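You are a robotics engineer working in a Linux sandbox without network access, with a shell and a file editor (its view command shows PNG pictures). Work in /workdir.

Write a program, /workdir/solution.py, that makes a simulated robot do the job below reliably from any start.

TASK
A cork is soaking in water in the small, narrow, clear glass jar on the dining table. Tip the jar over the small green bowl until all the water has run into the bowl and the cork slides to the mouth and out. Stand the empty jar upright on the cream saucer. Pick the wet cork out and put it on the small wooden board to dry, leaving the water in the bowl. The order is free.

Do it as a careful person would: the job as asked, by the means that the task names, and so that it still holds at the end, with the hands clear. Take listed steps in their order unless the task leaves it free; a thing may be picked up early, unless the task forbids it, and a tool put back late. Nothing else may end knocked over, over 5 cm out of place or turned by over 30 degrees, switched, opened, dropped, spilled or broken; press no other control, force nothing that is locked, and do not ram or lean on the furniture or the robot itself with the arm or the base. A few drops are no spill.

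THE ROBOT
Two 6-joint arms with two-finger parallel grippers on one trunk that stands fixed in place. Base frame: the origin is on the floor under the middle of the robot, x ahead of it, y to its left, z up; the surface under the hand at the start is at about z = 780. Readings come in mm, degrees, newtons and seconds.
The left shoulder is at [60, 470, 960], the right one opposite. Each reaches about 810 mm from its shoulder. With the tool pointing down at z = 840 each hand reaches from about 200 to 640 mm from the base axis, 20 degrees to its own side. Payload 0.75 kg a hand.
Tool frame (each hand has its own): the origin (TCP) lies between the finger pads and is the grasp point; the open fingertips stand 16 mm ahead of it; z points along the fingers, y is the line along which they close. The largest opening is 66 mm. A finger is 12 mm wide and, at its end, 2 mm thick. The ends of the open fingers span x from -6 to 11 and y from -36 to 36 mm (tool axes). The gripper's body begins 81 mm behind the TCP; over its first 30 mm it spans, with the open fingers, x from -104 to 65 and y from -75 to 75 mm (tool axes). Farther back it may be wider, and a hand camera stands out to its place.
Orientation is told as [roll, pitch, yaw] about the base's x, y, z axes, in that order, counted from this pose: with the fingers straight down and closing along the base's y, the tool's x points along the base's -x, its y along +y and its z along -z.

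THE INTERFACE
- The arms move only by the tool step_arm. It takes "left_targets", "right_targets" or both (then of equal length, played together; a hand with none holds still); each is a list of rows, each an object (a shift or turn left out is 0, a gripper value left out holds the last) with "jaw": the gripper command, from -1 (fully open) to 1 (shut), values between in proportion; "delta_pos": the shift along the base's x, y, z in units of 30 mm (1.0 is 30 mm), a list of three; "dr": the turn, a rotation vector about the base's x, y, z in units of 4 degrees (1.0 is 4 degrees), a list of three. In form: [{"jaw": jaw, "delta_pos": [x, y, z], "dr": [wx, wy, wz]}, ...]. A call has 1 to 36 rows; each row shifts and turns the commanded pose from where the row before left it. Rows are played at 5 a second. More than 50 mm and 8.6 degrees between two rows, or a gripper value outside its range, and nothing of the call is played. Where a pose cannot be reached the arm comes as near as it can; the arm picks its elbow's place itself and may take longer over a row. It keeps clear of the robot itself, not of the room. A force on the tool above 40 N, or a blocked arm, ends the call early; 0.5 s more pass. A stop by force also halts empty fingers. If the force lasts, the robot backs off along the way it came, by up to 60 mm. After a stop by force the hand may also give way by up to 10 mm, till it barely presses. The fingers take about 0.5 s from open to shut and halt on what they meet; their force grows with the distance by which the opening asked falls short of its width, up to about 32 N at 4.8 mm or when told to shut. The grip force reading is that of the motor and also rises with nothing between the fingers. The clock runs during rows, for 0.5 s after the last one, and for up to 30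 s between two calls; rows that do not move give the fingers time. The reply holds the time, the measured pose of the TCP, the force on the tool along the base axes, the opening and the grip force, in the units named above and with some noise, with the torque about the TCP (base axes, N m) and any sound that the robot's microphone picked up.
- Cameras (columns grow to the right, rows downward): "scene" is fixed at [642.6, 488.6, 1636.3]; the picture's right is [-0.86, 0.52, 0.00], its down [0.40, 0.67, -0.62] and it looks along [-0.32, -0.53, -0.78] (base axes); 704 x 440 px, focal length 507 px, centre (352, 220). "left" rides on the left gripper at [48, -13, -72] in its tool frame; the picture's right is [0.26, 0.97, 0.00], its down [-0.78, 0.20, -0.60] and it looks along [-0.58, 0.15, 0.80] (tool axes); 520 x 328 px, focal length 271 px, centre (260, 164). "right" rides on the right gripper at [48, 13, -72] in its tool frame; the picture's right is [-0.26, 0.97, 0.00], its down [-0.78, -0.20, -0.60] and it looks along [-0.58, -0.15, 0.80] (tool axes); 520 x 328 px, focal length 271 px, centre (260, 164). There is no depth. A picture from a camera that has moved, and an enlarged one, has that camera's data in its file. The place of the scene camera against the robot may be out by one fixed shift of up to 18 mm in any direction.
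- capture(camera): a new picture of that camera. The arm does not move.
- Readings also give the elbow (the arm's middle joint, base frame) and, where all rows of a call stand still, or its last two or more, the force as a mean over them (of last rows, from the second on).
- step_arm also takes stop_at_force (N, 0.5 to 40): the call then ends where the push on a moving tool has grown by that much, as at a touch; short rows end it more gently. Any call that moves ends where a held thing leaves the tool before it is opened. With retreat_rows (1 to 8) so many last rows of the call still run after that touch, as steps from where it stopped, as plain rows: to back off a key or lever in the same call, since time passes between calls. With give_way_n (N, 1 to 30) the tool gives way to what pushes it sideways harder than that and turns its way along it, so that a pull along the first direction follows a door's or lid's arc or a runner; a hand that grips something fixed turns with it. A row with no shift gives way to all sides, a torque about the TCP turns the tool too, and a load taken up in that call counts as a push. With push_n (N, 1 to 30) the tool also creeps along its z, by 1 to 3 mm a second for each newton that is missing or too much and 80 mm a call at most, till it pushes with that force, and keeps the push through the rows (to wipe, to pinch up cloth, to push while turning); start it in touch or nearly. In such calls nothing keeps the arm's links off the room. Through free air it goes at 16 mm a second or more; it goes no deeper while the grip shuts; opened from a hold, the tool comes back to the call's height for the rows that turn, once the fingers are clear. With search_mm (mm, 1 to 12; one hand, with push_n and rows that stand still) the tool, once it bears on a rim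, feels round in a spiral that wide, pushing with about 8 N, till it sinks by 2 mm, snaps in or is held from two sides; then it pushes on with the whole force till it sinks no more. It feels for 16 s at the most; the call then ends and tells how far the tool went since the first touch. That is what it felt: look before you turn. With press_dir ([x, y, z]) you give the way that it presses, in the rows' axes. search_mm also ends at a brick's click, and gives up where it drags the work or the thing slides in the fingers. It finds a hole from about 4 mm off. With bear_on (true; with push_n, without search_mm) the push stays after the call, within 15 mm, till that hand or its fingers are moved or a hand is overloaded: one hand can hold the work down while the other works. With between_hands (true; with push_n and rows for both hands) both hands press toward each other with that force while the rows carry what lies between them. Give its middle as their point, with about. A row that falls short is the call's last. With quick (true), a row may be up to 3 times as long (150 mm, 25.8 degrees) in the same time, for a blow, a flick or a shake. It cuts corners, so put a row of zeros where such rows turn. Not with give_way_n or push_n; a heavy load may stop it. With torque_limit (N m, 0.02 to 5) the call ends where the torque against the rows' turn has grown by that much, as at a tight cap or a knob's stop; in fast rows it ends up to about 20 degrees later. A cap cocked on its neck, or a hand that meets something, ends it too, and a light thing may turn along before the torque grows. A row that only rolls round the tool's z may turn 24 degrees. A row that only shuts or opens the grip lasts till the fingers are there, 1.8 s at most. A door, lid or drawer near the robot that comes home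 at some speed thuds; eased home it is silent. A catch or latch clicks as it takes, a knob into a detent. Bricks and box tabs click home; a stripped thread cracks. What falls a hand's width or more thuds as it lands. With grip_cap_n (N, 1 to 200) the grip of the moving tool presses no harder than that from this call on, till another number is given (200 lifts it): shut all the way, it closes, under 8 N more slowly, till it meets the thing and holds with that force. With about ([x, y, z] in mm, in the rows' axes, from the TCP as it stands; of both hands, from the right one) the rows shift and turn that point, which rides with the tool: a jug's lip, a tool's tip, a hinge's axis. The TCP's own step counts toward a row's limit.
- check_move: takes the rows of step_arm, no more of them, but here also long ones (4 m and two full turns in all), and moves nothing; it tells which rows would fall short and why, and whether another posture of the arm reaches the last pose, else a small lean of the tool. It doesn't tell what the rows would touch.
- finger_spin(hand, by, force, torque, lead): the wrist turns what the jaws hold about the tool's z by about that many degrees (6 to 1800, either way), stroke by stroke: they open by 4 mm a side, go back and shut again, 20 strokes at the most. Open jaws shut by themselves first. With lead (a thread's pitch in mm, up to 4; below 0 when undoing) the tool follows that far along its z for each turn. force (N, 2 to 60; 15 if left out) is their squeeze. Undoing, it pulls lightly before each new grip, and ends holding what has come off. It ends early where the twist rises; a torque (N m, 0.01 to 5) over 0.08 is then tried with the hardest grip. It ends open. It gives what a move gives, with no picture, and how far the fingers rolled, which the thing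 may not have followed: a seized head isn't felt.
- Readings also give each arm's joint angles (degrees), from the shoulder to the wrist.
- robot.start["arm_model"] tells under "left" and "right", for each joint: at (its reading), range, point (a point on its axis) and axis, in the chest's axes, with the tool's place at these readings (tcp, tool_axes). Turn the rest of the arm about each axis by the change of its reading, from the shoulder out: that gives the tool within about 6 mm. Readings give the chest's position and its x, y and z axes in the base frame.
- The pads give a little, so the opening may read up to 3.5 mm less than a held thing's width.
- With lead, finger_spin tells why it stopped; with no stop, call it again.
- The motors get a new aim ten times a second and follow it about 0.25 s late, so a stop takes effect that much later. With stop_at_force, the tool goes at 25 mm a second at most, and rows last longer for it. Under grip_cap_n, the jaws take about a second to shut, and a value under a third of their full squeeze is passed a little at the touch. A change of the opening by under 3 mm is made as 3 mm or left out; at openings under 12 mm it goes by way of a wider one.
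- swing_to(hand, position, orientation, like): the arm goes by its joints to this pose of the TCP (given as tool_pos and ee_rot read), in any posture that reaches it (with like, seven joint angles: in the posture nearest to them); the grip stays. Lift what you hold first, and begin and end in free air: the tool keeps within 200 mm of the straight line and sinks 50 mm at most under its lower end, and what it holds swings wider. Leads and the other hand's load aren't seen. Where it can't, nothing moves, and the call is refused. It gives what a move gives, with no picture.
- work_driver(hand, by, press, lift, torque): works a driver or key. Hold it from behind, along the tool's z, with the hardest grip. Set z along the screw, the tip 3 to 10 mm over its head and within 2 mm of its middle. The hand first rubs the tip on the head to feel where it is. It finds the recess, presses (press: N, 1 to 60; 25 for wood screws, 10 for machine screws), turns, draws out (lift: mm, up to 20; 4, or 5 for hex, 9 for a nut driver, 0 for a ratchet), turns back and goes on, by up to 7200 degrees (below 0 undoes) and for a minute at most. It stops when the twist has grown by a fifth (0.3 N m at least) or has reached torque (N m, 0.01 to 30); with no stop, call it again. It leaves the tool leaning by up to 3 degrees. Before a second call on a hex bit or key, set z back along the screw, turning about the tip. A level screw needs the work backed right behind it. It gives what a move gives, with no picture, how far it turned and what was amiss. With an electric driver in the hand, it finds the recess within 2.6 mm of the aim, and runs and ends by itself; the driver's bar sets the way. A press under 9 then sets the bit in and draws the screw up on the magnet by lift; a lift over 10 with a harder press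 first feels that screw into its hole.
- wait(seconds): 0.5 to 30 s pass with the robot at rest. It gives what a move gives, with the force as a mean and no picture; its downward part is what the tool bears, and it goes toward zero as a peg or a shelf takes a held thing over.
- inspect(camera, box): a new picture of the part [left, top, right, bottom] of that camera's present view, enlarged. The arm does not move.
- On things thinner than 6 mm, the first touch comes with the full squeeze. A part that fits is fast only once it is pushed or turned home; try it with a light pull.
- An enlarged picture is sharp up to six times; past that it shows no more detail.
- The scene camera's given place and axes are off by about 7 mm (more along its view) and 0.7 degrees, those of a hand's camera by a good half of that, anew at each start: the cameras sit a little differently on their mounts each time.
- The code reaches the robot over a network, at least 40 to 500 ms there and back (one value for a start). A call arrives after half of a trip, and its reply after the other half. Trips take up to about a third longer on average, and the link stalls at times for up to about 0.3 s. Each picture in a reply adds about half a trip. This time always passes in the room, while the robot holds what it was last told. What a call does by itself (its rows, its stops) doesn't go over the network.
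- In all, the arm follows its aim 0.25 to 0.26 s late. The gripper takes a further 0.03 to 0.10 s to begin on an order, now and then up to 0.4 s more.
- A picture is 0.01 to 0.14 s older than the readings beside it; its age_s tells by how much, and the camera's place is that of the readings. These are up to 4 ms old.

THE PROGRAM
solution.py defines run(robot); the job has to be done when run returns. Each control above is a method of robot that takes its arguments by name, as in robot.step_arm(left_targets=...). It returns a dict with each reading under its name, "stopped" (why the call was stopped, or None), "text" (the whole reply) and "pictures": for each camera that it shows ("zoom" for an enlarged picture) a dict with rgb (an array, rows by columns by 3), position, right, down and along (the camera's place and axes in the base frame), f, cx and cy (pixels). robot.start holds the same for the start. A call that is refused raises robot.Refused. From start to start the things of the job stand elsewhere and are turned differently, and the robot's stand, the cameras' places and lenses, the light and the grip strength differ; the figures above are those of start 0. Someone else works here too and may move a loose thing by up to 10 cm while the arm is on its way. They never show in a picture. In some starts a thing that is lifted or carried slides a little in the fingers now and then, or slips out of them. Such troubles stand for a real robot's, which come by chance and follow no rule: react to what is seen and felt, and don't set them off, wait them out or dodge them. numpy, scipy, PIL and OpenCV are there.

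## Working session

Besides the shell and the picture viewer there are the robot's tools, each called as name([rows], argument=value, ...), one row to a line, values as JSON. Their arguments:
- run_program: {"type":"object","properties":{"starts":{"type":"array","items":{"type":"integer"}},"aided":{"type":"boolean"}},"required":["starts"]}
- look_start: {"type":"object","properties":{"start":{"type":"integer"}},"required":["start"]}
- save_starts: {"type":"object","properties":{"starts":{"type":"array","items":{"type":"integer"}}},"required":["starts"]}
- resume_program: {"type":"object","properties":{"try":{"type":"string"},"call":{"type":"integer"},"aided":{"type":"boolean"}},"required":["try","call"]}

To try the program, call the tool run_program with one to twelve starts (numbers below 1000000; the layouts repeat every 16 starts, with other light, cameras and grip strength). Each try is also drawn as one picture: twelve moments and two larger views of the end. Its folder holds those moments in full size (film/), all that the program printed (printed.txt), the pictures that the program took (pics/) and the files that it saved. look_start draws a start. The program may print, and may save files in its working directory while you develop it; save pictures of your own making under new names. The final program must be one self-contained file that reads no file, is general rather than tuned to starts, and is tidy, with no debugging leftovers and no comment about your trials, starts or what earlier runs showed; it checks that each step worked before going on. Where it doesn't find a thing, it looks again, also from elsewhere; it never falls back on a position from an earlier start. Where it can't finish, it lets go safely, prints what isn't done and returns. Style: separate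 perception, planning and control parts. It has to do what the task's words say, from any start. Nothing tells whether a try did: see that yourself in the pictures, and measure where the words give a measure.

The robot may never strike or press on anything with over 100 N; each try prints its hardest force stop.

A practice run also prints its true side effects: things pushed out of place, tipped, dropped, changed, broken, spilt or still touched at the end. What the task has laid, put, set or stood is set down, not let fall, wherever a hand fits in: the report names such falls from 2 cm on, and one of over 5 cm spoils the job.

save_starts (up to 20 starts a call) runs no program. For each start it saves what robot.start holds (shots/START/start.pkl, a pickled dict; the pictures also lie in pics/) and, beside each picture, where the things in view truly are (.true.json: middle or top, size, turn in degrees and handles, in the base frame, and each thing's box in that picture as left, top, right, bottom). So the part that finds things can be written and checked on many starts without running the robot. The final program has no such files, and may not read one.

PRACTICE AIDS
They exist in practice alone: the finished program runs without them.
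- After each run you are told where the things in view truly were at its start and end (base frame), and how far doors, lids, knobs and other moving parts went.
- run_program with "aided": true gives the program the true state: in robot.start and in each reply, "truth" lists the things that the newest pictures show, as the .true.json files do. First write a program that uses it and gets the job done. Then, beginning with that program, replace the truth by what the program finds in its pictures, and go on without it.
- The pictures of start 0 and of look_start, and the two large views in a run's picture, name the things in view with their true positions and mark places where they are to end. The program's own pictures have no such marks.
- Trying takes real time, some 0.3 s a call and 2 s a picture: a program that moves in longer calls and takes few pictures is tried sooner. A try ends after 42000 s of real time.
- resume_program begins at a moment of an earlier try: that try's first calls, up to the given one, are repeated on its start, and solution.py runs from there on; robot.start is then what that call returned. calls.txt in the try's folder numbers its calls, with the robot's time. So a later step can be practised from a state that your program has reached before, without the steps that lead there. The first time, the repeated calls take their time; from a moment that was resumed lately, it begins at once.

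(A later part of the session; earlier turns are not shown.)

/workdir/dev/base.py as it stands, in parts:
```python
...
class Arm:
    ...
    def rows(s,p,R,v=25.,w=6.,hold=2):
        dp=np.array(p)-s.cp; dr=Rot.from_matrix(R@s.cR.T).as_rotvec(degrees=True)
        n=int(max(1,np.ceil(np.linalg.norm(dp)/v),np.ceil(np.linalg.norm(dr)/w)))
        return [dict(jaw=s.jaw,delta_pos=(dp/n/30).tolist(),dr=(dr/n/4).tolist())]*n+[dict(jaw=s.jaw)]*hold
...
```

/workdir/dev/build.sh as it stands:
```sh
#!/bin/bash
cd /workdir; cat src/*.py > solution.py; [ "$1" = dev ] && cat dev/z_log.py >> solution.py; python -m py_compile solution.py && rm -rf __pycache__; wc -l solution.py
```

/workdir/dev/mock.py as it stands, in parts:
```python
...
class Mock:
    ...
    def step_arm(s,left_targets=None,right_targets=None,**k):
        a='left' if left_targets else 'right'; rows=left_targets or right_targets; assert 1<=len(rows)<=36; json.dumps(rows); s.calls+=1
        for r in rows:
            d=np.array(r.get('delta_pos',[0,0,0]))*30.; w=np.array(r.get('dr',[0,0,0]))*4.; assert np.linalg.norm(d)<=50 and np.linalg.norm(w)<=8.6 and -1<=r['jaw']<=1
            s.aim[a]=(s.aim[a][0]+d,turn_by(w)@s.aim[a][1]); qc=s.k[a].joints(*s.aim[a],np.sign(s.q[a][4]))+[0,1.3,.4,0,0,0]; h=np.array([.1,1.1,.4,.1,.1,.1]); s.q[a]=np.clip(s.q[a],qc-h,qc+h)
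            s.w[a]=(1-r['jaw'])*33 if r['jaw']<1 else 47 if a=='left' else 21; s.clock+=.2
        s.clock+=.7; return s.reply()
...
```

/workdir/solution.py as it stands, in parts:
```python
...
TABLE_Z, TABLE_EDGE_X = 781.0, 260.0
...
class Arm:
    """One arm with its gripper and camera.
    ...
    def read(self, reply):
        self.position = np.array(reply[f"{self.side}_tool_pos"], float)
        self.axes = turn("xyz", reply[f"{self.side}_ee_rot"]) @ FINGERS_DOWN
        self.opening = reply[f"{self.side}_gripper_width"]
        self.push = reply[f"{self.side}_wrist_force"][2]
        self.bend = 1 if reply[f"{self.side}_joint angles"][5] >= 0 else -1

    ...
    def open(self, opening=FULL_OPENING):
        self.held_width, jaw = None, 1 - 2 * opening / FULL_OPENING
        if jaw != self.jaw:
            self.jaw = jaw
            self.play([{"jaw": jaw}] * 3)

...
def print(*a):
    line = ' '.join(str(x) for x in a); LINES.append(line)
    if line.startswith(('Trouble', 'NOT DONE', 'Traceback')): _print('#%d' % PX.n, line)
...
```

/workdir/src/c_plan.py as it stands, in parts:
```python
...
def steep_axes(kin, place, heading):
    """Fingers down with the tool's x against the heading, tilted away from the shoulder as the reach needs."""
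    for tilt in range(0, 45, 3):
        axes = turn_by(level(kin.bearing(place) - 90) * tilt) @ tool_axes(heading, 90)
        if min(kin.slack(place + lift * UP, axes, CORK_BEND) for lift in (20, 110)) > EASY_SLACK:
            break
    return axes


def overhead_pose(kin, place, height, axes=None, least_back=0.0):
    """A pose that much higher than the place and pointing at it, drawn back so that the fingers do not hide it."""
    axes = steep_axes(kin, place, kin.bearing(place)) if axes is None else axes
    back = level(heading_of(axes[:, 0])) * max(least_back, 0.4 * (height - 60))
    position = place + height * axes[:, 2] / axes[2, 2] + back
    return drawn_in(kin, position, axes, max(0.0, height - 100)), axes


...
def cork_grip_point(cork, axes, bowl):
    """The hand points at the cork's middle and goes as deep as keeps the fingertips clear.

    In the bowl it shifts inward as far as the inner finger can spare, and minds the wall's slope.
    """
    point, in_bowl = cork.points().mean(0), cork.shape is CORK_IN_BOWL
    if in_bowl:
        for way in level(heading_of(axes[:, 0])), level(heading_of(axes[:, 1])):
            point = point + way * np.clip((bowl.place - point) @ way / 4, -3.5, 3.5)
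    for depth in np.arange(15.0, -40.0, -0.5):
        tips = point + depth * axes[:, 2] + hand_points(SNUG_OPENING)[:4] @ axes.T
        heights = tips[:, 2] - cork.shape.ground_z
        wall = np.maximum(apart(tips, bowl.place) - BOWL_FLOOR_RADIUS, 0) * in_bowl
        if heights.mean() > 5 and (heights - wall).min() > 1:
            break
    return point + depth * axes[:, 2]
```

View /workdir/dev/m0.png

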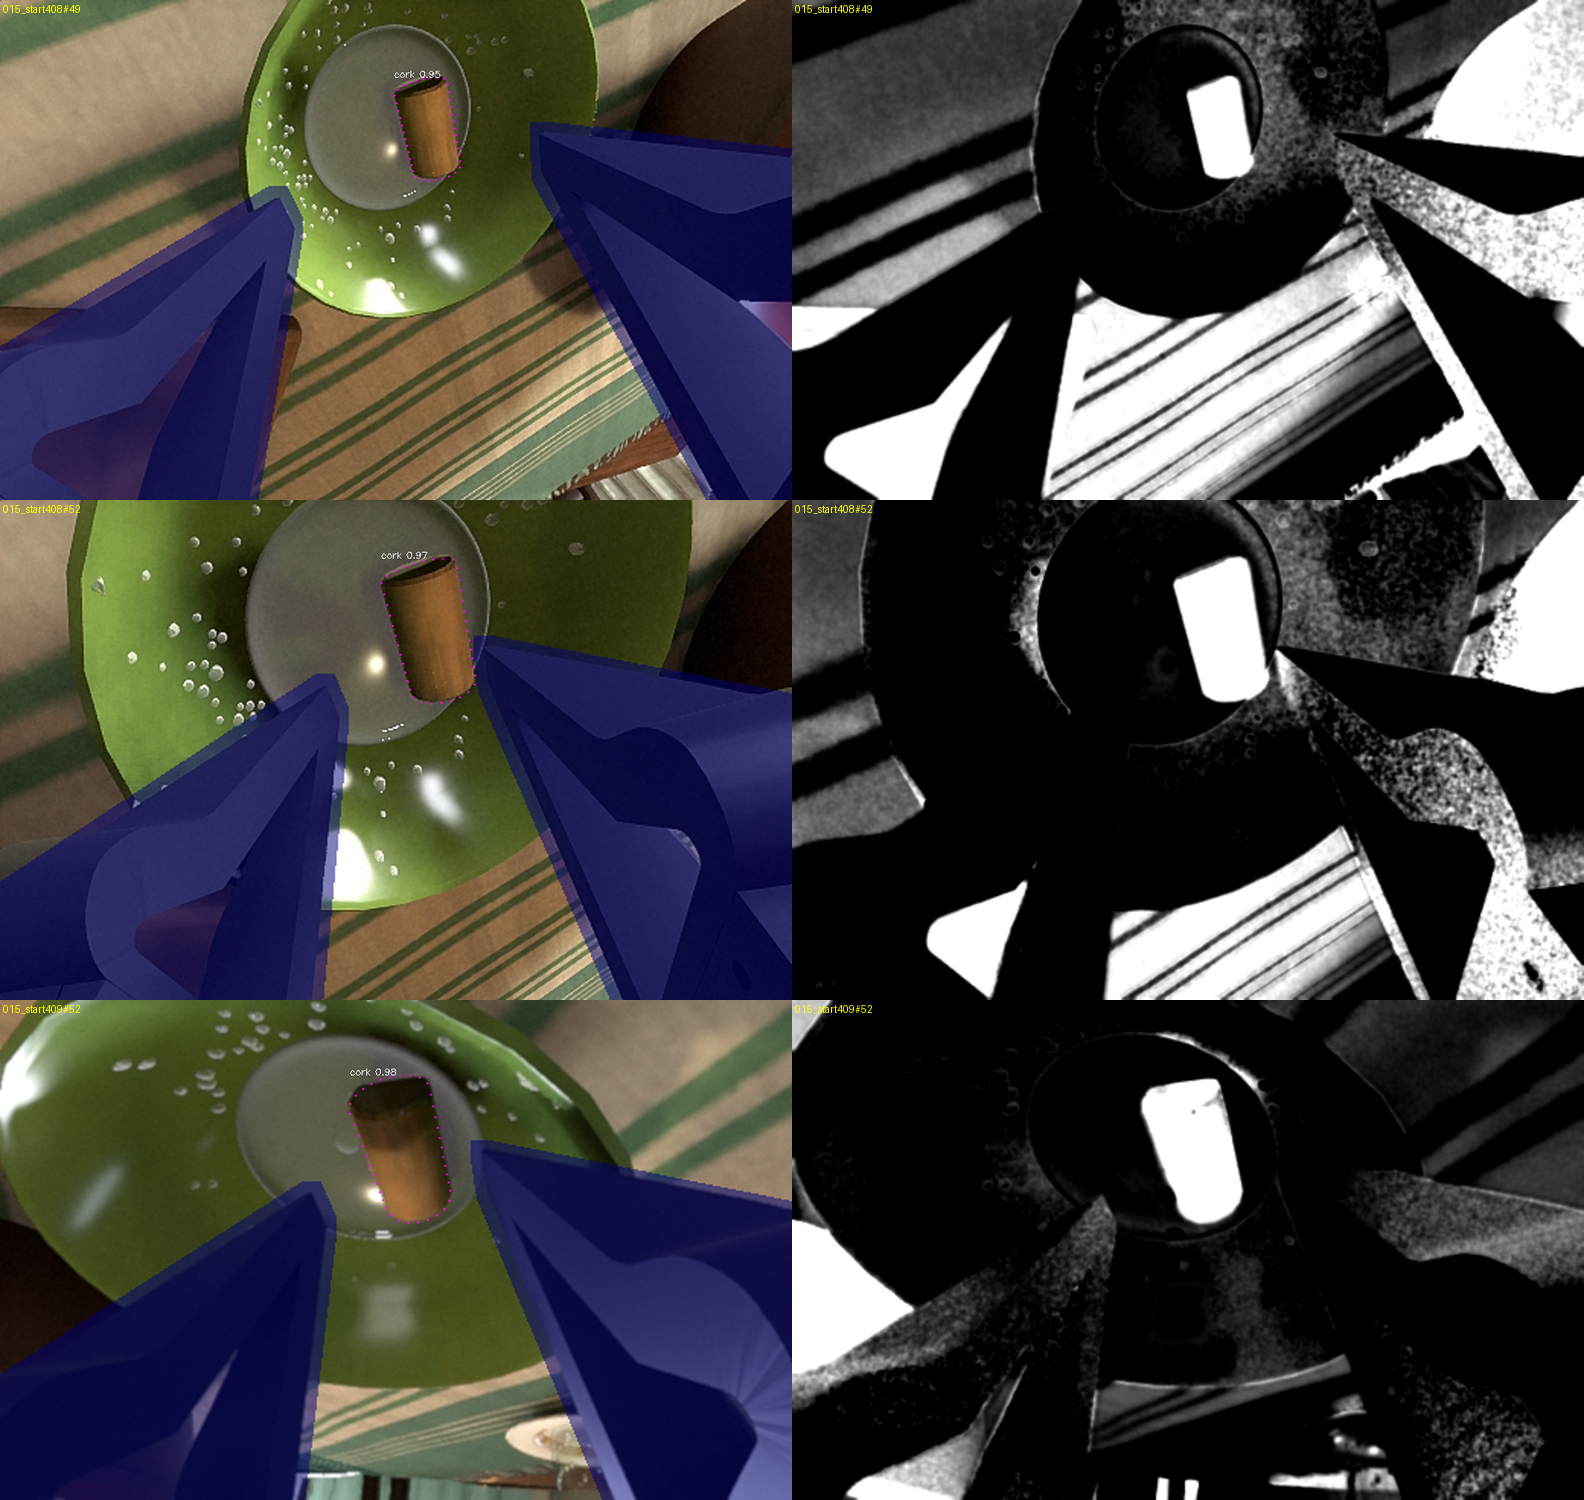

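```bash
cd /workdir; python - <<'E'
def sub(f,a,b):
    s=open(f).read(); assert s.count(a)==1,(f,a,s.count(a)); open(f,'w').write(s.replace(a,b))
f='src/c_plan.py'
sub(f,'for lift in (20, 110))','for lift in (20, 60))')
sub(f,'max(0.0, height - 100)), axes','max(0.0, height - 80)), axes')
sub(f,'''            point = point + way * np.clip((bowl.place - point) @ way / 4, -3.5, 3.5)
''','''            point = point + way * np.interp((bowl.place - point) @ way, [-21, -13, 13, 21], [-3.5, 0, 0, 3.5])
''')
sub(f,"In the bowl it shifts inward as far as the inner finger can spare, and minds the wall's slope.","Near the bowl's wall it shifts a little inward, and minds the wall's slope.")
E
cat > dev/x_drop.py <<'E'


# ---------------- development: let the cork fall once on its way to the board
_play = Arm.play
DROPPED = []
def play(s, rows, **options):
    if s.side == 'right' and s.holding and not DROPPED and len(rows) > 8 and s.position[2] > TABLE_Z + 85:
        DROPPED.append(1); rng = np.random.default_rng(int(abs(s.position[0]) * 1000))
        cut = int(len(rows) * rng.uniform(0.3, 0.8)); print('FORCED DROP at row', cut, 'of', len(rows))
        _play(s, rows[:cut])
        s.robot.step_arm(right_targets=[{"jaw": 0.0}] * 3)
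        s.read(s.robot.step_arm(right_targets=[{"jaw": 1.0}] * 4))
        rest = rows[cut:]
        s.aim = (s.aim[0] - sum(np.array(r.get('delta_pos', [0, 0, 0])) * 30 for r in rest), s.aim[1])
        return _play(s, [{"jaw": 1.0}], **options)
    return _play(s, rows, **options)
Arm.play = play
E
cd dev; python mock.py | tr '\n' ';'; cd ..; dev/build.sh dev; cat dev/x_drop.py >> solution.py
```

```text
0 clock 121 calls 63 pics 20;1 clock 119 calls 61 pics 20;2 clock 122 calls 62 pics 20;3 clock 124 calls 62 pics 20;4 clock 123 calls 63 pics 20;5 clock 123 calls 64 pics 20;6 clock 120 calls 63 pics 20;7 clock 120 calls 61 pics 20;8 clock 127 calls 63 pics 20;9 clock 126 calls 62 pics 20;10 clock 118 calls 61 pics 20;11 clock 122 calls 63 pics 20;12 clock 123 calls 62 pics 20;13 clock 127 calls 64 pics 20;14 clock 120 calls 62 pics 20;15 clock 122 calls 65 pics 20;1183 solution.py
```

run_program(starts=[424,425,427,428,416,418,421,423], aided=true)

```text
start 424: the program ran to its end; ended at 190 s after 120 calls; force stops 0; side effects: none; picture: runs/016_start424/film.png
truly, at the start (base frame, mm): glass jar middle [470.0, 70.0, 828.0], turned -90.0 degrees; bowl middle [555.0, -90.0, 812.0], turned -13.0 degrees; saucer middle [470.0, 230.0, 789.0], turned -90.0 degrees; wooden board middle [470.0, -280.0, 791.0], turned -90.0 degrees
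truly, at the end (base frame, mm): glass jar middle [464.0, 228.0, 833.0], turned -78.0 degrees; bowl middle [560.0, -79.0, 811.0], turned -10.0 degrees; saucer middle [471.0, 230.0, 789.0], turned -90.0 degrees; cork middle [468.0, -276.0, 813.0], turned -13.0 degrees; wooden board middle [470.0, -280.0, 791.0], turned -90.0 degrees
#69 Trouble: the right hand lost its hold.

start 425: the program ran to its end; ended at 215 s after 129 calls; force stops 0; side effects: none; picture: runs/016_start425/film.png
truly, at the start (base frame, mm): glass jar middle [420.0, 120.0, 828.0], turned -90.0 degrees; bowl middle [504.0, -34.0, 812.0], turned -136.0 degrees; saucer middle [420.0, 280.0, 789.0], turned -90.0 degrees; cork middle [420.0, 120.0, 810.0], turned -86.0 degrees; wooden board middle [420.0, -230.0, 791.0], turned -90.0 degrees
truly, at the end (base frame, mm): glass jar middle [419.0, 282.0, 833.0], turned -39.0 degrees; bowl middle [505.0, -33.0, 811.0], turned -136.0 degrees; saucer middle [421.0, 280.0, 789.0], turned -89.0 degrees; cork middle [417.0, -230.0, 813.0], turned -80.0 degrees; wooden board middle [419.0, -230.0, 791.0], turned -90.0 degrees
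#22 Trouble: the left hand lost its hold.
#81 Trouble: the right hand lost its hold.

start 427: the program ran to its end; ended at 199 s after 123 calls; force stops 0; side effects: none; picture: runs/016_start427/film.png
truly, at the start (base frame, mm): glass jar middle [470.0, 70.0, 828.0], turned -90.0 degrees; bowl middle [510.0, -67.0, 812.0], turned 81.0 degrees; saucer middle [470.0, 230.0, 789.0], turned -90.0 degrees; wooden board middle [470.0, -280.0, 791.0], turned -90.0 degrees
truly, at the end (base frame, mm): glass jar middle [481.0, 236.0, 833.0], turned -77.0 degrees; bowl middle [510.0, -67.0, 811.0], turned 81.0 degrees; saucer middle [471.0, 230.0, 789.0], turned -91.0 degrees; cork middle [478.0, -280.0, 813.0], turned 84.0 degrees; wooden board middle [470.0, -280.0, 791.0], turned -90.0 degrees
#63 Trouble: the right hand lost its hold.
#78 Trouble: the cork could not be kept in sight.

start 428: the program ran to its end; ended at 182 s after 116 calls; force stops 0; side effects: none; picture: runs/016_start428/film.png
truly, at the start (base frame, mm): glass jar middle [470.0, 20.0, 828.0], turned -90.0 degrees; bowl middle [514.0, -120.0, 812.0], turned 63.0 degrees; saucer middle [470.0, 180.0, 789.0], turned -90.0 degrees; wooden board middle [470.0, -330.0, 791.0], turned -90.0 degrees
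truly, at the end (base frame, mm): glass jar middle [470.0, 186.0, 833.0], turned -81.0 degrees; bowl middle [514.0, -120.0, 811.0], turned 63.0 degrees; saucer middle [470.0, 180.0, 789.0], turned -90.0 degrees; cork middle [478.0, -336.0, 813.0], turned -82.0 degrees; wooden board middle [470.0, -330.0, 791.0], turned -90.0 degrees
#68 Trouble: the right hand lost its hold.

start 416: the program ran to its end; ended at 425 s after 229 calls; force stops 0; side effects: stopper was dropped, not set down; picture: runs/016_start416/film.png
truly, at the start (base frame, mm): glass jar middle [470.0, 70.0, 828.0], turned -90.0 degrees; bowl middle [402.0, -70.0, 811.0], turned -136.0 degrees; saucer middle [470.0, 230.0, 789.0], turned -90.0 degrees; wooden board middle [470.0, -280.0, 791.0], turned -90.0 degrees
truly, at the end (base frame, mm): glass jar middle [484.0, 229.0, 833.0], turned -77.0 degrees; bowl middle [402.0, -70.0, 811.0], turned -136.0 degrees; saucer middle [472.0, 229.0, 789.0], turned -90.0 degrees; cork middle [415.0, -168.0, 792.0], turned 76.0 degrees; wooden board middle [470.0, -280.0, 791.0], turned -90.0 degrees
#66 Trouble: the right hand lost its hold.
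#104 Trouble: the cork was not found.
#139 Trouble: the cork was not found.
#158 Trouble: the cork could not be kept in sight.
#194 Trouble: the cork was not found.
#206 Trouble: the cork could not be kept in sight.
#226 Trouble: the cork could not be kept in sight.
#229 NOT DONE: put the cork on the board.

start 418: the program ran to its end; ended at 193 s after 115 calls; force stops 0; side effects: none; picture: runs/016_start418/film.png
truly, at the start (base frame, mm): glass jar middle [470.0, 120.0, 828.0], turned -90.0 degrees; bowl middle [434.0, -22.0, 812.0], turned -152.0 degrees; saucer middle [470.0, 280.0, 789.0], turned -90.0 degrees; wooden board middle [470.0, -230.0, 791.0], turned -90.0 degrees
truly, at the end (base frame, mm): glass jar middle [468.0, 286.0, 833.0], turned -74.0 degrees; bowl middle [434.0, -22.0, 811.0], turned -152.0 degrees; saucer middle [471.0, 279.0, 789.0], turned -91.0 degrees; cork middle [473.0, -229.0, 812.0], turned 91.0 degrees; wooden board middle [469.0, -230.0, 791.0], turned -90.0 degrees
#67 Trouble: the right hand lost its hold.

start 421: the program ran to its end; ended at 197 s after 118 calls; force stops 0; side effects: none; picture: runs/016_start421/film.png
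truly, at the start (base frame, mm): glass jar middle [420.0, 70.0, 828.0], turned -90.0 degrees; bowl middle [354.0, -65.0, 812.0], turned -61.0 degrees; saucer middle [420.0, 230.0, 789.0], turned -90.0 degrees; wooden board middle [420.0, -280.0, 791.0], turned -90.0 degrees
truly, at the end (base frame, mm): glass jar middle [414.0, 232.0, 833.0], turned -75.0 degrees; bowl middle [354.0, -65.0, 811.0], turned -61.0 degrees; saucer middle [422.0, 229.0, 789.0], turned -90.0 degrees; cork middle [423.0, -280.0, 812.0], turned -1.0 degrees; wooden board middle [419.0, -281.0, 791.0], turned -90.0 degrees
#66 Trouble: the right hand lost its hold.

start 423: the program ran to its end; ended at 435 s after 241 calls; force stops 0; side effects: none; picture: runs/016_start423/film.png
truly, at the start (base frame, mm): glass jar middle [470.0, 20.0, 828.0], turned -90.0 degrees; bowl middle [400.0, -109.0, 812.0], turned -3.0 degrees; saucer middle [470.0, 180.0, 789.0], turned -90.0 degrees; wooden board middle [470.0, -330.0, 791.0], turned -90.0 degrees
truly, at the end (base frame, mm): glass jar middle [466.0, 180.0, 833.0], turned -80.0 degrees; bowl middle [400.0, -109.0, 812.0], turned -3.0 degrees; saucer middle [469.0, 181.0, 789.0], turned -90.0 degrees; cork middle [349.0, -233.0, 792.0], turned 156.0 degrees; wooden board middle [470.0, -330.0, 791.0], turned -90.0 degrees
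#1 Trouble: the left arm cannot swing there (it found no way there; nothing moved).
#69 Trouble: the right hand lost its hold.
#107 Trouble: the cork was not found.
#119 Trouble: the cork could not be kept in sight.
#155 Trouble: the cork was not found.
#190 Trouble: the cork was not found.
#225 Trouble: the cork was not found.
#237 Trouble: the cork could not be kept in sight.
#240 NOT DONE: put the cork on the board.
```

```bash
cd /workdir; for s in 416 423; do echo == $s; grep -n "FORCED\|find cork\|true cork\|Trouble" runs/016_start$s/log.txt | sed -n '/FORCED/,$p' | cut -c1-130 | head -48; done
```

```text
== 416
96:FORCED DROP at row 7 of 15
97:      true cork [ 406. -175.  878.] tilt 90 yaw 81.0
99:      true cork [ 415. -168.  792.] tilt 90 yaw 76.0
104:Trouble: the right hand lost its hold.
110:#72   find cork 0.45 b0 [ 410.1 -255.2  801. ] yaw 276 lean [-0. -0.] moved [-53.6  32.8   0. ] 0.51s
115:#77   find cork 0.14 b0 [385.5 -35.9 785.8] yaw 29 lean [ 0. -0.] moved [-22.1  38.7  -0.2] 0.58s
117:#79   find cork 0.09 b0 [427.7 -30.1 786. ] yaw 335 lean [-0.  0.] moved [20.1 44.4  0. ] 0.88s
120:#82   find cork 0.39 b1 [ 353.2 -234.7  781. ] yaw 2 lean [-0. -0.] moved [-59.4 -58.3  -0. ] 1.56s
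122:#84   find cork 0.26 b0 [ 597.  -252.1  781. ] yaw 223 lean [-0.  0.] moved [ 94.4 -75.7   0. ] 1.29s
124:#86   find cork 0.31 b0 [ 415.7 -167.1  781. ] yaw 93 lean [-0. -0.] moved [-41.9 -68.6   0. ] 1.31s
126:#88   find cork 0.38 b0 [ 440.4 -170.5  781. ] yaw 174 lean [-0.  0.] moved [ 72.8 -72.1   0. ] 2.16s
128:#90   find cork 0.40 b0 [ 436.2 -165.7  781. ] yaw -4 lean [-0.  0.] moved [113.6  10.7   0. ] 1.19s
130:#92   find cork 0.44 b0 [ 306.7 -189.3  781. ] yaw 36 lean [ 0. -0.] moved [-60.9  65.    0. ] 1.86s
132:#94   find cork 0.26 b0 [ 383.5 -186.   781. ] yaw 47 lean [-0.  0.] moved [-74.1  68.4  -0. ] 1.49s
134:#96   find cork 0.33 b0 [ 566.8 -233.6  781. ] yaw 225 lean [-0.  0.] moved [-65.8 -57.2   0. ] 2.21s
136:#98   find cork 0.41 b0 [433.9 108.8 781. ] yaw -1 lean [ 0. -0.] moved [-88.7  94.6  -0. ] 1.83s
138:#100   find cork 0.19 b0 [419.4  27.9 781. ] yaw 42 lean [ 0. -0.] moved [116.8  13.8  -0. ] 1.58s
140:#102   find cork 0.39 b0 [ 282.5 -278.5  781. ] yaw 274 lean [-0.  0.] moved [-20.1  88.4   0. ] 2.03s
142:#104   find cork 0.40 b0 [ 546.2 -467.5  781. ] yaw 61 lean [-0. -0.] moved [  23.6 -100.6   -0. ] 1.77s
143:Trouble: the cork was not found.
146:#107   find cork 0.43 b0 [ 409.4 -253.4  801. ] yaw 277 lean [ 0. -0.] moved [-60.   32.1  -0. ] 0.88s
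151:#112   find cork 0.14 b0 [385.7 -36.  786. ] yaw 204 lean [-0. -0.] moved [-21.9  38.4   0. ] 0.80s
153:#114   find cork 0.09 b0 [444.8 -41.7 786. ] yaw 137 lean [-0.  0.] moved [37.2 32.7  0. ] 0.84s
156:#117   find cork 0.36 b0 [ 358.4 -234.8  781. ] yaw 23 lean [0. 0.] moved [-54.2 -58.4   0. ] 1.11s
158:#119   find cork 0.25 b0 [ 598.4 -250.5  781. ] yaw 223 lean [-0.  0.] moved [ 95.8 -74.1   0. ] 1.21s
160:#121   find cork 0.29 b0 [ 419.7 -167.7  781. ] yaw 274 lean [-0. -0.] moved [-37.9 -69.2  -0. ] 1.38s
162:#123   find cork 0.40 b0 [ 364.4 -227.1  781. ] yaw 204 lean [0. 0.] moved [  -3.2 -128.6    0. ] 1.26s
164:#125   find cork 0.38 b0 [ 435.2 -164.9  781. ] yaw 177 lean [ 0. -0.] moved [112.6  11.5  -0. ] 1.20s
166:#127   find cork 0.39 b0 [ 306.7 -189.6  781. ] yaw 36 lean [-0. -0.] moved [-60.9  64.8   0. ] 1.50s
168:#129   find cork 0.24 b0 [ 374.4 -205.1  781. ] yaw 133 lean [-0. -0.] moved [-83.2  49.3   0. ] 0.89s
170:#131   find cork 0.24 b0 [ 637.7 -145.8  781. ] yaw 320 lean [0. 0.] moved [ 5.1 30.6  0. ] 2.52s
172:#133   find cork 0.42 b0 [433.8 108.2 781. ] yaw 176 lean [0. 0.] moved [-88.8  94.1  -0. ] 2.74s
174:#135   find cork 0.22 b0 [307.9 -79.1 781. ] yaw 221 lean [-0. -0.] moved [  5.3 -93.3  -0. ] 1.74s
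176:#137   find cork 0.40 b0 [ 281.9 -274.5  781. ] yaw 273 lean [-0.  0.] moved [-20.7  92.5   0. ] 1.87s
178:#139   find cork 0.40 b0 [ 546.1 -467.4  781. ] yaw 61 lean [-0. -0.] moved [  23.5 -100.5   -0. ] 1.48s
179:Trouble: the cork was not found.
182:#142   find cork 0.36 b0 [ 415.6 -312.4  801. ] yaw 95 lean [-0. -0.] moved [-54.  -20.5   0. ] 0.72s
187:#147   find cork 0.12 b0 [444.2 -44.2 785.8] yaw 319 lean [0. 0.] moved [36.4 30.5 -0.2] 0.57s
189:#149   find cork 0.08 b0 [427.1 -29.6 786. ] yaw 154 lean [-0. -0.] moved [19.2 45.1  0. ] 0.77s
192:#152   find cork 0.38 b0 [ 357.9 -234.9  781. ] yaw 23 lean [0. 0.] moved [-54.7 -58.5   0. ] 1.39s
194:#154   find cork 0.33 b0 [ 422.8 -185.9  781. ] yaw 170 lean [ 0. -0.] moved [-79.8  -9.5  -0. ] 1.23s
196:#156   find cork 0.55 b0 [ 431.7 -180.6  781. ] yaw 171 lean [ 0. -0.] moved [-25.9 -82.1   0. ] 1.34s
198:#158   find cork 0.47 b0 [ 420.5 -173.   780.9] yaw 353 lean [0. 0.] moved [-11.2   7.6  -0.1] 0.32s
199:Trouble: the cork could not be kept in sight.
203:#162   find cork 0.33 b0 [ 409.4 -254.3  801. ] yaw 96 lean [ 0. -0.] moved [-55.6  33.8   0. ] 0.95s
208:#167   find cork 0.12 b0 [444.7 -44.8 786.1] yaw 311 lean [-0.  0.] moved [37.  29.9  0.1] 0.92s
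210:#169   find cork 0.07 b2 [425.4 -30.4 786. ] yaw 329 lean [-0.  0.] moved [17.7 44.3  0. ] 0.57s
213:#172   find cork 0.33 b0 [ 357.6 -234.5  781. ] yaw 22 lean [0. 0.] moved [-55.  -58.1   0. ] 1.10s
== 423
99:FORCED DROP at row 10 of 17
100:      true cork [ 403. -286.  878.] tilt 90 yaw 113.0
102:      true cork [ 349. -233.  792.] tilt 90 yaw 156.0
107:Trouble: the right hand lost its hold.
113:#75   find cork 0.28 b0 [ 405.8 -348.2  801. ] yaw 269 lean [-0. -0.] moved [-62.3 -15.6   0. ] 0.63s
118:#80   find cork 0.06 b0 [399.8 -65.5 786. ] yaw 1 lean [-0.  0.] moved [-3.4 44.6 -0. ] 0.58s
120:#82   find cork 0.03 b1 [385.8 -61.6 785.9] yaw 0 lean [-0.  0.] moved [-17.4  48.5  -0.1] 1.01s
123:#85   find cork 0.43 b0 [ 331.8 -288.7  781. ] yaw 303 lean [-0. -0.] moved [-73.5  -3.4   0. ] 1.98s
125:#87   find cork 0.20 b0 [ 604.  -239.8  781. ] yaw 219 lean [-0.  0.] moved [108.7  45.5   0. ] 1.56s
127:#89   find cork 0.31 b0 [ 383.1 -207.6  781. ] yaw 217 lean [-0.  0.] moved [-67.2  -0.3   0. ] 1.83s
129:#91   find cork 0.41 b1 [ 292.7 -222.4  781. ] yaw 5 lean [ 0. -0.] moved [-67.6 -15.1   0. ] 1.98s
131:#93   find cork 0.41 b0 [ 353.3 -235.3  781. ] yaw 64 lean [-0.  0.] moved [38. 50.  0.] 1.29s
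133:#95   find cork 0.37 b0 [ 292.8 -253.8  781. ] yaw 89 lean [-0. -0.] moved [-67.5 109.4   0. ] 1.92s
135:#97   find cork 0.30 b0 [ 519.9 -461.7  781. ] yaw 40 lean [0. 0.] moved [ 69.6 -98.5   0. ] 1.17s
137:#99   find cork 0.32 b0 [ 682.8 -392.3  781. ] yaw 220 lean [0. 0.] moved [  57.5 -107.     0. ] 2.66s
139:#101   find cork 0.32 b0 [ 621.  -167.9  781. ] yaw 216 lean [-0.  0.] moved [105.7 -73.2   0. ] 2.68s
141:#103   find cork 0.29 b0 [ 296.3 -194.   781. ] yaw 345 lean [-0. -0.] moved [  1.  -99.2  -0. ] 1.60s
143:#105   find cork 0.25 b1 [ 341.9 -593.5  781. ] yaw 4 lean [-0. -0.] moved [  46.6 -117.7    0. ] 1.40s
145:#107   find cork 0.36 b0 [ 583.  -578.4  781. ] yaw 193 lean [0. 0.] moved [  67.7 -102.6    0. ] 1.54s
146:Trouble: the cork was not found.
149:#110   find cork 0.51 b2 [ 526.  -346.1  801. ] yaw -6 lean [-0.  0.] moved [52.5 -7.6  0. ] 0.54s
154:#115   find cork 0.07 b2 [382.2 -60.2 786. ] yaw 285 lean [-0. -0.] moved [-18.6  49.    0. ] 0.96s
156:#117   find cork 0.05 b0 [361.2 -75.6 786. ] yaw 53 lean [ 0. -0.] moved [-39.6  33.6  -0. ] 0.85s
158:#119   find cork 0.42 b0 [ 561.1 -349.8  801. ] yaw 36 lean [-0.  0.] moved [35.1 -3.7  0. ] 0.26s
159:Trouble: the cork could not be kept in sight.
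163:#123   find cork 0.32 b0 [ 407.7 -335.5  801. ] yaw 93 lean [0. 0.] moved [-60.6  -2.5  -0. ] 0.50s
168:#128   find cork 0.08 b2 [381.5 -60.6 786. ] yaw 291 lean [-0. -0.] moved [-19.5  48.5   0. ] 0.56s
170:#130   find cork 0.04 b1 [ 391.9 -114.4  786. ] yaw -0 lean [-0. -0.] moved [-9.1 -5.3 -0. ] 0.97s
173:#133   find cork 0.48 b0 [ 331.8 -288.7  781. ] yaw 302 lean [-0. -0.] moved [-73.5  -3.4   0. ] 1.17s
175:#135   find cork 0.20 b0 [ 625.2 -288.7  781. ] yaw 41 lean [-0.  0.] moved [129.9  -3.4   0. ] 1.64s
177:#137   find cork 0.31 b0 [ 381.3 -209.3  781. ] yaw 217 lean [-0. -0.] moved [-69.   -1.9  -0. ] 1.90s
179:#139   find cork 0.39 b0 [ 347.9 -232.7  781. ] yaw 58 lean [ 0. -0.] moved [-12.4 -25.3   0. ] 1.94s
181:#141   find cork 0.40 b0 [ 352.  -235.6  781. ] yaw 249 lean [-0.  0.] moved [36.7 49.7  0. ] 1.63s
183:#143   find cork 0.39 b0 [ 293.5 -253.4  781. ] yaw 87 lean [-0. -0.] moved [-66.8 109.8   0. ] 2.09s
185:#145   find cork 0.32 b0 [ 498.6 -453.7  781. ] yaw 221 lean [-0.  0.] moved [ 48.3 -90.5   0. ] 0.96s
187:#147   find cork 0.38 b0 [ 652.7 -199.7  781. ] yaw 35 lean [-0.  0.] moved [27.4 85.6  0. ] 2.48s
189:#149   find cork 0.31 b0 [ 620.9 -168.   781. ] yaw 216 lean [-0.  0.] moved [105.6 -73.2   0. ] 1.66s
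191:#151   find cork 0.25 b0 [ 292.1 -197.9  781. ] yaw 155 lean [0. 0.] moved [  -3.2 -103.1    0. ] 1.39s
193:#153   find cork 0.25 b1 [ 341.9 -593.   781. ] yaw -6 lean [-0.  0.] moved [  46.6 -117.2    0. ] 1.96s
195:#155   find cork 0.47 b0 [ 561.9 -590.8  781. ] yaw 186 lean [-0.  0.] moved [  46.6 -115.    -0. ] 1.58s
196:Trouble: the cork was not found.
199:#158   find cork 0.49 b2 [ 527.9 -293.9  801. ] yaw -3 lean [-0.  0.] moved [56.1 44.4  0. ] 0.51s
204:#163   find cork 0.04 b1 [373.1 -69.4 786. ] yaw -3 lean [0. 0.] moved [-27.4  40.1   0. ] 0.66s
206:#165   find cork 0.03 b1 [365.4 -80.7 786. ] yaw 5 lean [0. 0.] moved [-35.1  28.8  -0. ] 1.04s
209:#168   find cork 0.47 b0 [ 331.2 -287.6  781. ] yaw 124 lean [-0. -0.] moved [-74.1  -2.3   0. ] 1.25s
211:#170   find cork 0.19 b0 [ 599.1 -243.7  781. ] yaw 40 lean [-0.  0.] moved [103.8  41.6   0. ] 1.11s
213:#172   find cork 0.31 b0 [ 382.3 -208.3  781. ] yaw 218 lean [-0. -0.] moved [-68.   -0.9  -0. ] 1.26s
215:#174   find cork 0.36 b0 [ 348.3 -232.   781. ] yaw 59 lean [ 0. -0.] moved [-12.  -24.6   0. ] 1.25s
```

```bash
cd /workdir; sed -n '/^#1[2-9]/,/^#5[0-9]/p' runs/016_start425/log.txt | cut -c1-200 | head -70; echo; head -12 runs/016_start423/log.txt | cut -c1-200; head -3 runs/016_start423/calls.txt | cut -c1-400; for s in 424 427 428 418 421 425; do echo == $s; grep  "FORCED\|find cork\|Trouble" runs/016_start$s/log.txt | sed -n '/FORCED/,$p' | cut -c1-110; done
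```

```text
#12 l t=23.5 n=7 [417.3 110.6 850.2] err [ 0.2  0.9 -0.6] dq [-0.   0.   0.   0.3 -0.1 -0.3] way +++--+ F [-0.5, 2.8, 5.1] w 66.1
      true cork [420. 120. 809.] tilt 37 yaw -87.0
#13 jaw 47.0 25.7 [417.7, 111.9, 849.4]
      true glass jar [418. 122. 828.] tilt 0 yaw -90.0
      true cork [418. 123. 809.] tilt 36 yaw -60.0
#14 l t=26.5 n=2 [417.7 111.9 879.4] err [ 0.3  2.9 -0.8] dq [-0.2 -0.1  0.3  0.2 -0.  -0.1] way +--++- F [-0.9, 1.3, -8.7] w 47.5
      true glass jar [415.  62. 847.] tilt 0 yaw -65.0
      true cork [415.  62. 828.] tilt 37 yaw -34.0
#15 l t=29.2 n=8 [415.9  57.1 901. ] err [-0.9 -0.5 -2.6] dq [ 0.1  0.3 -0.1  0.2 -0.  -0.1] way ++-+-- F [-6.5, 16.8, 0.4] w 47.3
#16   find bowl 0.85 b0 [505.2 -45.8 792.2] yaw 108 lean [-0.1  0. ] moved [ 3.1 -2.9  9.6] 0.11s
      true glass jar [437.  76. 847.] tilt 0 yaw -75.0
      true cork [437.  76. 827.] tilt 37 yaw -43.0
#17 l t=31.6 n=4 [437.6  67.6 901. ] err [ 0.2  1.4 -3.7] dq [-0.   0.4 -0.1  0.3 -0.3 -0.3] way --+-+- F [8.9, -17.7, -7.7] w 47.3
      true glass jar [566.  -5. 938.] tilt 111 yaw 74.0
      true cork [575.   4. 932.] tilt 112 yaw -74.0
#18 jaw 47.3 25.8 [524.2, -34.9, 921.9]
      true glass jar [552. -43. 965.] tilt 129 yaw 67.0
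      true cork [511. -23. 797.] tilt 90 yaw -81.0
#19 l t=44.0 n=53 [509.4 -46.  934.3] err [ 1.8 -0.9  1.3] dq [-0.2  0.1 -0.6  0.5  0.5  0. ] way +++--- F [2.4, -3.0, 3.9] w 47.3
      true glass jar [443.  77. 849.] tilt 9 yaw -76.0
#20 l t=51.8 n=30 [437.6  67.6 907. ] err [-1.2  2.6 -0.7] dq [ 0.1 -0.2  0.6 -0.4 -0.3 -0.1] way +-+-++ F [7.5, -15.6, -7.5] w 47.3
   TEXT stopped in row 7 (left hand): the held thing left the tool; the commanded pose is now the measured one ['stopped in row 7 (left hand): the held thing left the tool; the commanded pose is now t
      true glass jar [450. 124. 828.] tilt 0 yaw -56.0
#22 jaw 0.0 20.4 [430.3, 150.7, 906.8]
#22 l t=56.1 n=14 [413.4 279.4 896. ] err [  16.9 -128.7   10.8] dq [ 13.7  13.1 -23.5  28.   -6.4 -21.4] way --+-++ F [-0.9, 3.8, 1.1] w 0.0
Trouble: the left hand lost its hold.
#23 jaw 65.9 0.0 [429.8, 151.0, 906.0]
#24 l t=59.5 n=3 [429.8 151.  951. ] err [ 2.2 -2.4 12.9] dq [-0.1 -1.1 -0.5 -0.4  0.2  0.4] way ---+-- F [1.7, 0.3, -10.3] w 65.9
#25 l t=60.7 n=1 [432.  148.6 976. ] err [-0.3  0.4  0.7] dq [ 0.1 -0.1  0.1 -0.  -0.2  0. ] way ---+-- F [1.2, 1.6, -10.0] w 65.9
#26 l t=62.5 n=3 [ 430.3  150.7 1026. ] err [ 0.1 -0.6 -0.4] dq [-0.   0.1 -0.3  0.8 -0.1 -0.8] way ---++- F [-0.4, -1.5, -8.2] w 65.9
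#27   find jar 0.93 b0 [448.2 117.3 787. ] yaw 3 lean [1.1 0.6] moved [ 17.9 -33.4   6. ] 0.25s
#28 l t=65.0 n=3 [448.2 117.3 957. ] err [ 0.3  2.9 -2. ] dq [-0.4 -0.2  0.7 -1.   0.7  0.8] way ++--++ F [-9.1, 10.9, 2.6] w 65.9
#29   find jar 0.89 b0 [447.2 115.7 786.8] yaw -2 lean [0.9 0.6] moved [-1.  -1.6 -0.2] 0.26s
#30 l t=67.0 n=2 [447.2 115.7 911.8] err [-0.1 -3.8  2.6] dq [ 0.2  0.  -0.5  0.   0.2  0.3] way +++--+ F [2.3, -1.8, 4.8] w 65.9
#31   find jar 0.83 b0 [446.9 115.3 787. ] yaw 0 lean [1.1 0.5] moved [-0.3 -0.4  0.2] 0.17s
#32 l t=68.9 n=1 [446.9 115.3 911.4] err [-0.7 -0.7 -0.4] dq [ 0.1  0.1  0.  -0.1 -0.1 -0. ] way -++--- F [2.4, -1.7, 4.5] w 65.9
#33 l t=71.2 n=7 [446.9 115.3 852. ] err [-0.5  0.5  2.2] dq [-0.  -0.4  0.3 -0.4  0.   0.2] way -++--+ F [2.7, -2.5, 5.2] w 65.9
#34 jaw 48.1 25.9 [446.7, 116.5, 854.2]
      true glass jar [449. 126. 857.] tilt 0 yaw -56.0
#35 l t=74.2 n=2 [446.7 116.5 884.2] err [-1.   2.1 -1.2] dq [-0.  -0.1  0.5 -0.5 -0.1  0.2] way ---++- F [0.5, -3.5, -11.2] w 48.1
      true glass jar [415. 283. 876.] tilt 0 yaw -42.0
#36 l t=77.3 n=11 [413.4 279.4 896. ] err [ 0.2 -2.8  5.9] dq [ 0.4 -0.8 -0.3  1.1  0.1 -1.2] way --+--+ F [11.7, -10.2, -9.0] w 48.1
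#37   find saucer 0.89 b0 [419.9 273.2 785. ] yaw 2 lean [2. 0.] moved [ 6.5 -6.1  4. ] 0.06s
#38   share cork_field 0.032
#39   find saucer 0.90 b0 [419.9 273.6 784.8] yaw 1 lean [ 2.2 -0. ] moved [0.  0.3 3.8] 0.06s
      true glass jar [419. 282. 867.] tilt 1 yaw -42.0
#40 l t=79.8 n=1 [419.9 273.6 894.8] err [-1.5  1.  -2.2] dq [ 0.3  0.2  0.2  0.6 -0.5 -0.2] way -+--++ F [-12.3, 6.0, 2.7] w 48.1
#41   find saucer 0.87 b0 [419.8 272.  784.9] yaw -0 lean [1.6 0.2] moved [-0.1 -1.6  0.1] 0.04s
      true glass jar [422. 279. 865.] tilt 0 yaw -42.0
#42 l t=81.4 n=1 [419.8 272.  889.6] err [0.6 0.3 1.5] dq [-0.2 -0.3  0.1 -0.7  0.2  0.6] way -+--++ F [-9.7, 5.1, 4.0] w 48.1
      true glass jar [420. 279. 848.] tilt 1 yaw -39.0
#43 l t=83.0 n=3 [419.8 272.  872.9] err [ 0.1 -0.9  0.1] dq [ 0.1 -0.  -0.3  0.8  0.2 -0.6] way +++--+ F [3.5, -1.1, 5.0] w 47.3
      true glass jar [420. 279. 843.] tilt 1 yaw -40.0
#44 l t=84.4 n=2 [419.8 272.  868.9] err [-0.1 -1.2 -1. ] dq [ 0.1  0.2 -0.2  0.4  0.3 -0.3] way -++--+ F [1.2, -1.9, 6.7] w 47.3
      true glass jar [421. 279. 838.] tilt 1 yaw -40.0
#45 l t=85.7 n=2 [419.8 272.  864.9] err [ 0.8 -0.9 -1.2] dq [-0.2  0.3 -0.2 -0.5  0.3  0.2] way -++--+ F [1.9, -2.8, 7.2] w 47.3
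      true glass jar [421. 279. 835.] tilt 1 yaw -40.0
#46 l t=87.1 n=2 [419.8 272.  860.9] err [ 0.5 -0.6 -0.5] dq [-0.1  0.  -0.2  0.1  0.5 -0.4] way +++--+ F [2.3, -1.8, 6.9] w 47.3
      true glass jar [421. 279. 833.] tilt 1 yaw -40.0
#47 l t=88.4 n=2 [419.8 272.  856.9] err [ 1.1 -0.7  1.7] dq [-0.1 -0.2 -0.2  0.3  0.4 -0.5] way +++--+ F [-2.5, 1.0, 8.9] w 47.3
      true saucer [422. 279. 789.] tilt 0 yaw -89.0
#48 l t=89.8 n=2 [419.8 272.  852.9] err [ 2.4 -0.9  5.2] dq [-0.1 -0.6 -0.3  0.1  0.1 -0.3] way +++--+ F [-1.6, 1.4, 11.7] w 47.2
      true glass jar [420. 280. 835.] tilt 1 yaw -39.0
#49 l t=91.0 n=1 [419.8 272.  858.1] err [0.9 0.8 2.5] dq [-0.1 -0.5 -0.2  1.1  0.4 -1.4] way +-+++- F [8.3, -7.1, -13.1] w 47.2
      true glass jar [419. 282. 833.] tilt 0 yaw -39.0
#50 jaw 66.1 0.1 [420.7, 272.6, 861.3]
#120 r t=199.7 n=1 [ 418.1 -225.7  820.3] err [-0.7 -1.2  0.4] dq [-0.1 -0.2  0.3 -0.  -0.1  0. ] way -+--++ F [-8.4, -5.5, 6.9] w 21.4
#121 jaw 40.3 0.1 [417.4, -227.0, 820.8]
#122 r t=204.1 n=5 [ 417.3 -226.9  880.8] err [-0.6 -0.4 -0.5] dq [ 0.1  0.1 -0.  -0.1  0.2  0.1] way ----++ F [-1.1, 0.0, -8.5] w 40.3
#123 r t=206.2 n=5 [ 416.7 -227.3  951. ] err [1.2 0.3 0.5] dq [-0.1  0.2 -0.5  0.   0.3  0.2] way ----++ F [-0.5, 0.3, -9.3] w 40.3

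      true glass jar [470.0, 20.0, 828.0]
      true bowl [400.0, -109.0, 812.0]
      true saucer [470.0, 180.0, 789.0]
      true wooden board [470.0, -330.0, 791.0]
#0   find bowl 0.70 b0 [ 374.  -122.3  781. ] yaw 58 lean [0. 0.] moved [  74.  -122.3    0. ] 0.30s
#0   find bread bowl 0.93 b0 [782.6 -90.9 781. ] yaw 1 lean [0. 0.] moved [408.6  31.4  -0. ] 0.05s
#0   find saucer 1.00 b0 [445.5 173.7 781. ] yaw -0 lean [0. 0.] moved [145.5 173.7   0. ] 0.11s
#0   find board 0.63 b0 [ 443.5 -344.   781. ] yaw 91 lean [0. 0.] moved [ 143.5 -344.     0. ] 0.63s
#1 r t=4.4 n=10 [ 412.2 -395.3 1041. ] err [ 0.2  0.1 -1.2] dq [-0.5  0.7 -0.6  0.9  0.9 -0.4] way -++0-- F [-4.1, 0.3, 2.9] w 65.9
Trouble: the left arm cannot swing there (it found no way there; nothing moved).
#3 l t=9.7 n=1 [ 374.  -122.3  996. ] err [ 0.1 -0.4 -0.2] dq [-0.1  0.2 -0.5  1.  -0.4 -0.8] way +++-++ F [2.1, -3.8, 6.1] w 65.9
#4   find bowl 0.77 b0 [ 407.1 -137.2  785.9] yaw 132 lean [-0.  0.] moved [ 33.1 -14.9   4.9] 0.08s
1 4.4 s step_arm
2 8.4 s swing_to
3 9.7 s step_arm
== 424
FORCED DROP at row 9 of 22
Trouble: the right hand lost its hold.
#75   find cork 0.10 b2 [ 500.3 -335.   801. ] yaw 0 lean [ 0. -0.] moved [ 27.3 -50.   -0. ] 0.86s
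#80   find cork 0.17 b0 [ 510.3 -100.1  786. ] yaw 290 lean [ 0. -0.] moved [-45.2  -6.9   0. ] 0.91s
#82   find cork 0.03 b2 [526.4 -95.4 786. ] yaw 140 lean [-0. -0.] moved [-29.   -2.2  -0. ] 0.88s
#85   find cork 0.60 b0 [ 556.8 -170.7  781. ] yaw 257 lean [-0.  0.] moved [ 30.4 -12.4   0. ] 1.10s
#87   find cork 0.67 b0 [ 559.1 -169.6  781.1] yaw 76 lean [-0.  0.] moved [2.3 1.1 0.1] 0.29s
#90   find cork 0.71 b0 [ 559.3 -170.2  781.2] yaw 76 lean [-0.  0.] moved [ 0.2 -0.6  0.2] 0.27s
#118   find cork 1.00 b0 [ 466.3 -276.1  801. ] yaw 76 lean [0. 0.] moved [-5.5  8.6  0. ] 0.54s
== 427
FORCED DROP at row 17 of 26
Trouble: the right hand lost its hold.
#69   find cork 0.50 b2 [ 421.5 -243.   801. ] yaw 4 lean [-0.  0.] moved [-43.9  42.3   0. ] 0.53s
#74   find cork 0.10 b2 [ 478.  -103.4  785.8] yaw 148 lean [-0. -0.] moved [-35.7 -32.9  -0.2] 0.99s
#76   find cork 0.04 b2 [493.2 -61.9 786. ] yaw 330 lean [-0.  0.] moved [-20.5   8.6   0. ] 1.00s
#78   find cork 0.62 b1 [ 443.1 -213.2  801. ] yaw -0 lean [-0. -0.] moved [21.6 29.8  0. ] 0.42s
Trouble: the cork could not be kept in sight.
#82   find cork 0.50 b1 [ 431.5 -230.8  801. ] yaw 3 lean [-0. -0.] moved [-34.8  53.9   0. ] 0.80s
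#87   find cork 0.09 b2 [ 477.3 -102.6  784.8] yaw 150 lean [-0. -0.] moved [-36.1 -32.2  -1.2] 0.58s
#89   find cork 0.03 b0 [495.9 -61.6 786.2] yaw 338 lean [0. 0.] moved [-17.5   8.7   0.2] 0.80s
#91   find cork 0.66 b0 [ 431.4 -227.8  801.1] yaw 178 lean [-0.  0.] moved [-0.2  2.9  0.1] 0.25s
#94   find cork 0.82 b0 [ 428.8 -221.5  801.2] yaw 177 lean [-0. -0.] moved [-2.6  6.3  0.2] 0.16s
#121   find cork 0.77 b0 [ 482.1 -290.8  801.1] yaw -4 lean [-0.  0.] moved [18.6 -3.2  0.1] 0.50s
== 428
FORCED DROP at row 16 of 24
Trouble: the right hand lost its hold.
#74   find cork 0.77 b0 [ 433.8 -313.3  800.9] yaw 12 lean [0. 0.] moved [-34.2  36.9  -0.1] 0.52s
#79   find cork 0.04 b0 [514.8 -78.3 786. ] yaw 314 lean [-0. -0.] moved [-6.4 49.6  0. ] 0.56s
#81   find cork 0.03 b0 [539.6 -94.5 786. ] yaw 193 lean [ 0. -0.] moved [18.5 33.4 -0. ] 0.58s
#83   find cork 0.84 b0 [ 436.9 -301.   801. ] yaw 13 lean [ 0. -0.] moved [ 3.1 12.3  0. ] 0.32s
#86   find cork 0.79 b0 [ 433.5 -294.1  801.1] yaw 194 lean [ 0. -0.] moved [-3.3  6.9  0.1] 0.19s
#114   find cork 0.84 b0 [ 483.8 -355.4  801.1] yaw 192 lean [0. 0.] moved [11.1 -3.6  0.1] 0.58s
== 418
FORCED DROP at row 13 of 19
Trouble: the right hand lost its hold.
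#73   find cork 0.90 b0 [ 407.2 -200.   801.1] yaw 3 lean [-0. -0.] moved [-62.   34.4   0.1] 0.87s
#78   find cork 0.05 b2 [415.8 -20.5 786.1] yaw 165 lean [-0.  0.] moved [-17.7   4.3   0.1] 0.81s
#80   find cork 0.08 b0 [433.5 -23.5 786. ] yaw 233 lean [-0.  0.] moved [-0.   1.3  0. ] 1.00s
#82   find cork 0.84 b0 [ 409.3 -200.   801.3] yaw 183 lean [-0.  0.] moved [2.  0.1 0.3] 0.38s
#85   find cork 0.83 b0 [ 409.4 -200.3  801.4] yaw 183 lean [0. 0.] moved [ 0.1 -0.4  0.4] 0.29s
#113   find cork 0.87 b0 [ 468.9 -229.7  801.1] yaw 184 lean [-0.  0.] moved [1.4 4.1 0.1] 0.77s
== 421
FORCED DROP at row 7 of 21
Trouble: the right hand lost its hold.
#72   find cork 0.12 b2 [ 452.1 -329.3  801. ] yaw 1 lean [-0. -0.] moved [ 33.2 -50.2   0. ] 0.79s
#77   find cork 0.03 b1 [333.8 -67.5 786. ] yaw 0 lean [0. 0.] moved [-16.2  -6.3   0. ] 0.86s
#79   find cork 0.04 b1 [342.3 -66.9 786. ] yaw 0 lean [-0.  0.] moved [-7.7 -5.7 -0. ] 0.54s
#82   find cork 0.56 b0 [ 362.6 -171.9  781. ] yaw 87 lean [-0.  0.] moved [ -4.9 -36.9   0. ] 1.68s
#84   find cork 0.57 b0 [ 366.2 -176.4  781.1] yaw 266 lean [-0.  0.] moved [ 3.6 -4.5  0.1] 0.39s
#87   find cork 0.56 b0 [ 366.2 -179.   781.1] yaw 266 lean [0. 0.] moved [ 0.  -2.6  0.1] 0.18s
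#116   find cork 1.00 b0 [ 421.4 -272.9  801.1] yaw 267 lean [-0.  0.] moved [2.9 8.5 0.1] 0.82s
== 425
FORCED DROP at row 19 of 25
Trouble: the right hand lost its hold.
#87   find cork 0.76 b0 [ 367.  -216.   801.1] yaw 192 lean [-0. -0.] moved [-50.4  12.4   0.1] 0.73s
#92   find cork 0.31 b2 [466.3 -51.9 786. ] yaw 286 lean [0. 0.] moved [-38. -24.  -0.] 0.85s
#94   find cork 0.08 b1 [477.1  12.1 786. ] yaw -1 lean [0. 0.] moved [-27.3  39.9   0. ] 0.58s
#96   find cork 0.80 b0 [ 364.6 -215.7  801.1] yaw 192 lean [ 0. -0.] moved [-2.5  0.3  0.1] 0.37s
#99   find cork 0.87 b0 [ 363.7 -216.1  801.2] yaw 192 lean [-0.  0.] moved [-0.9 -0.4  0.2] 0.29s
#127   find cork 0.72 b0 [ 419.2 -225.1  801.1] yaw 192 lean [-0.  0.] moved [1.1 2.7 0.1] 0.76s
```

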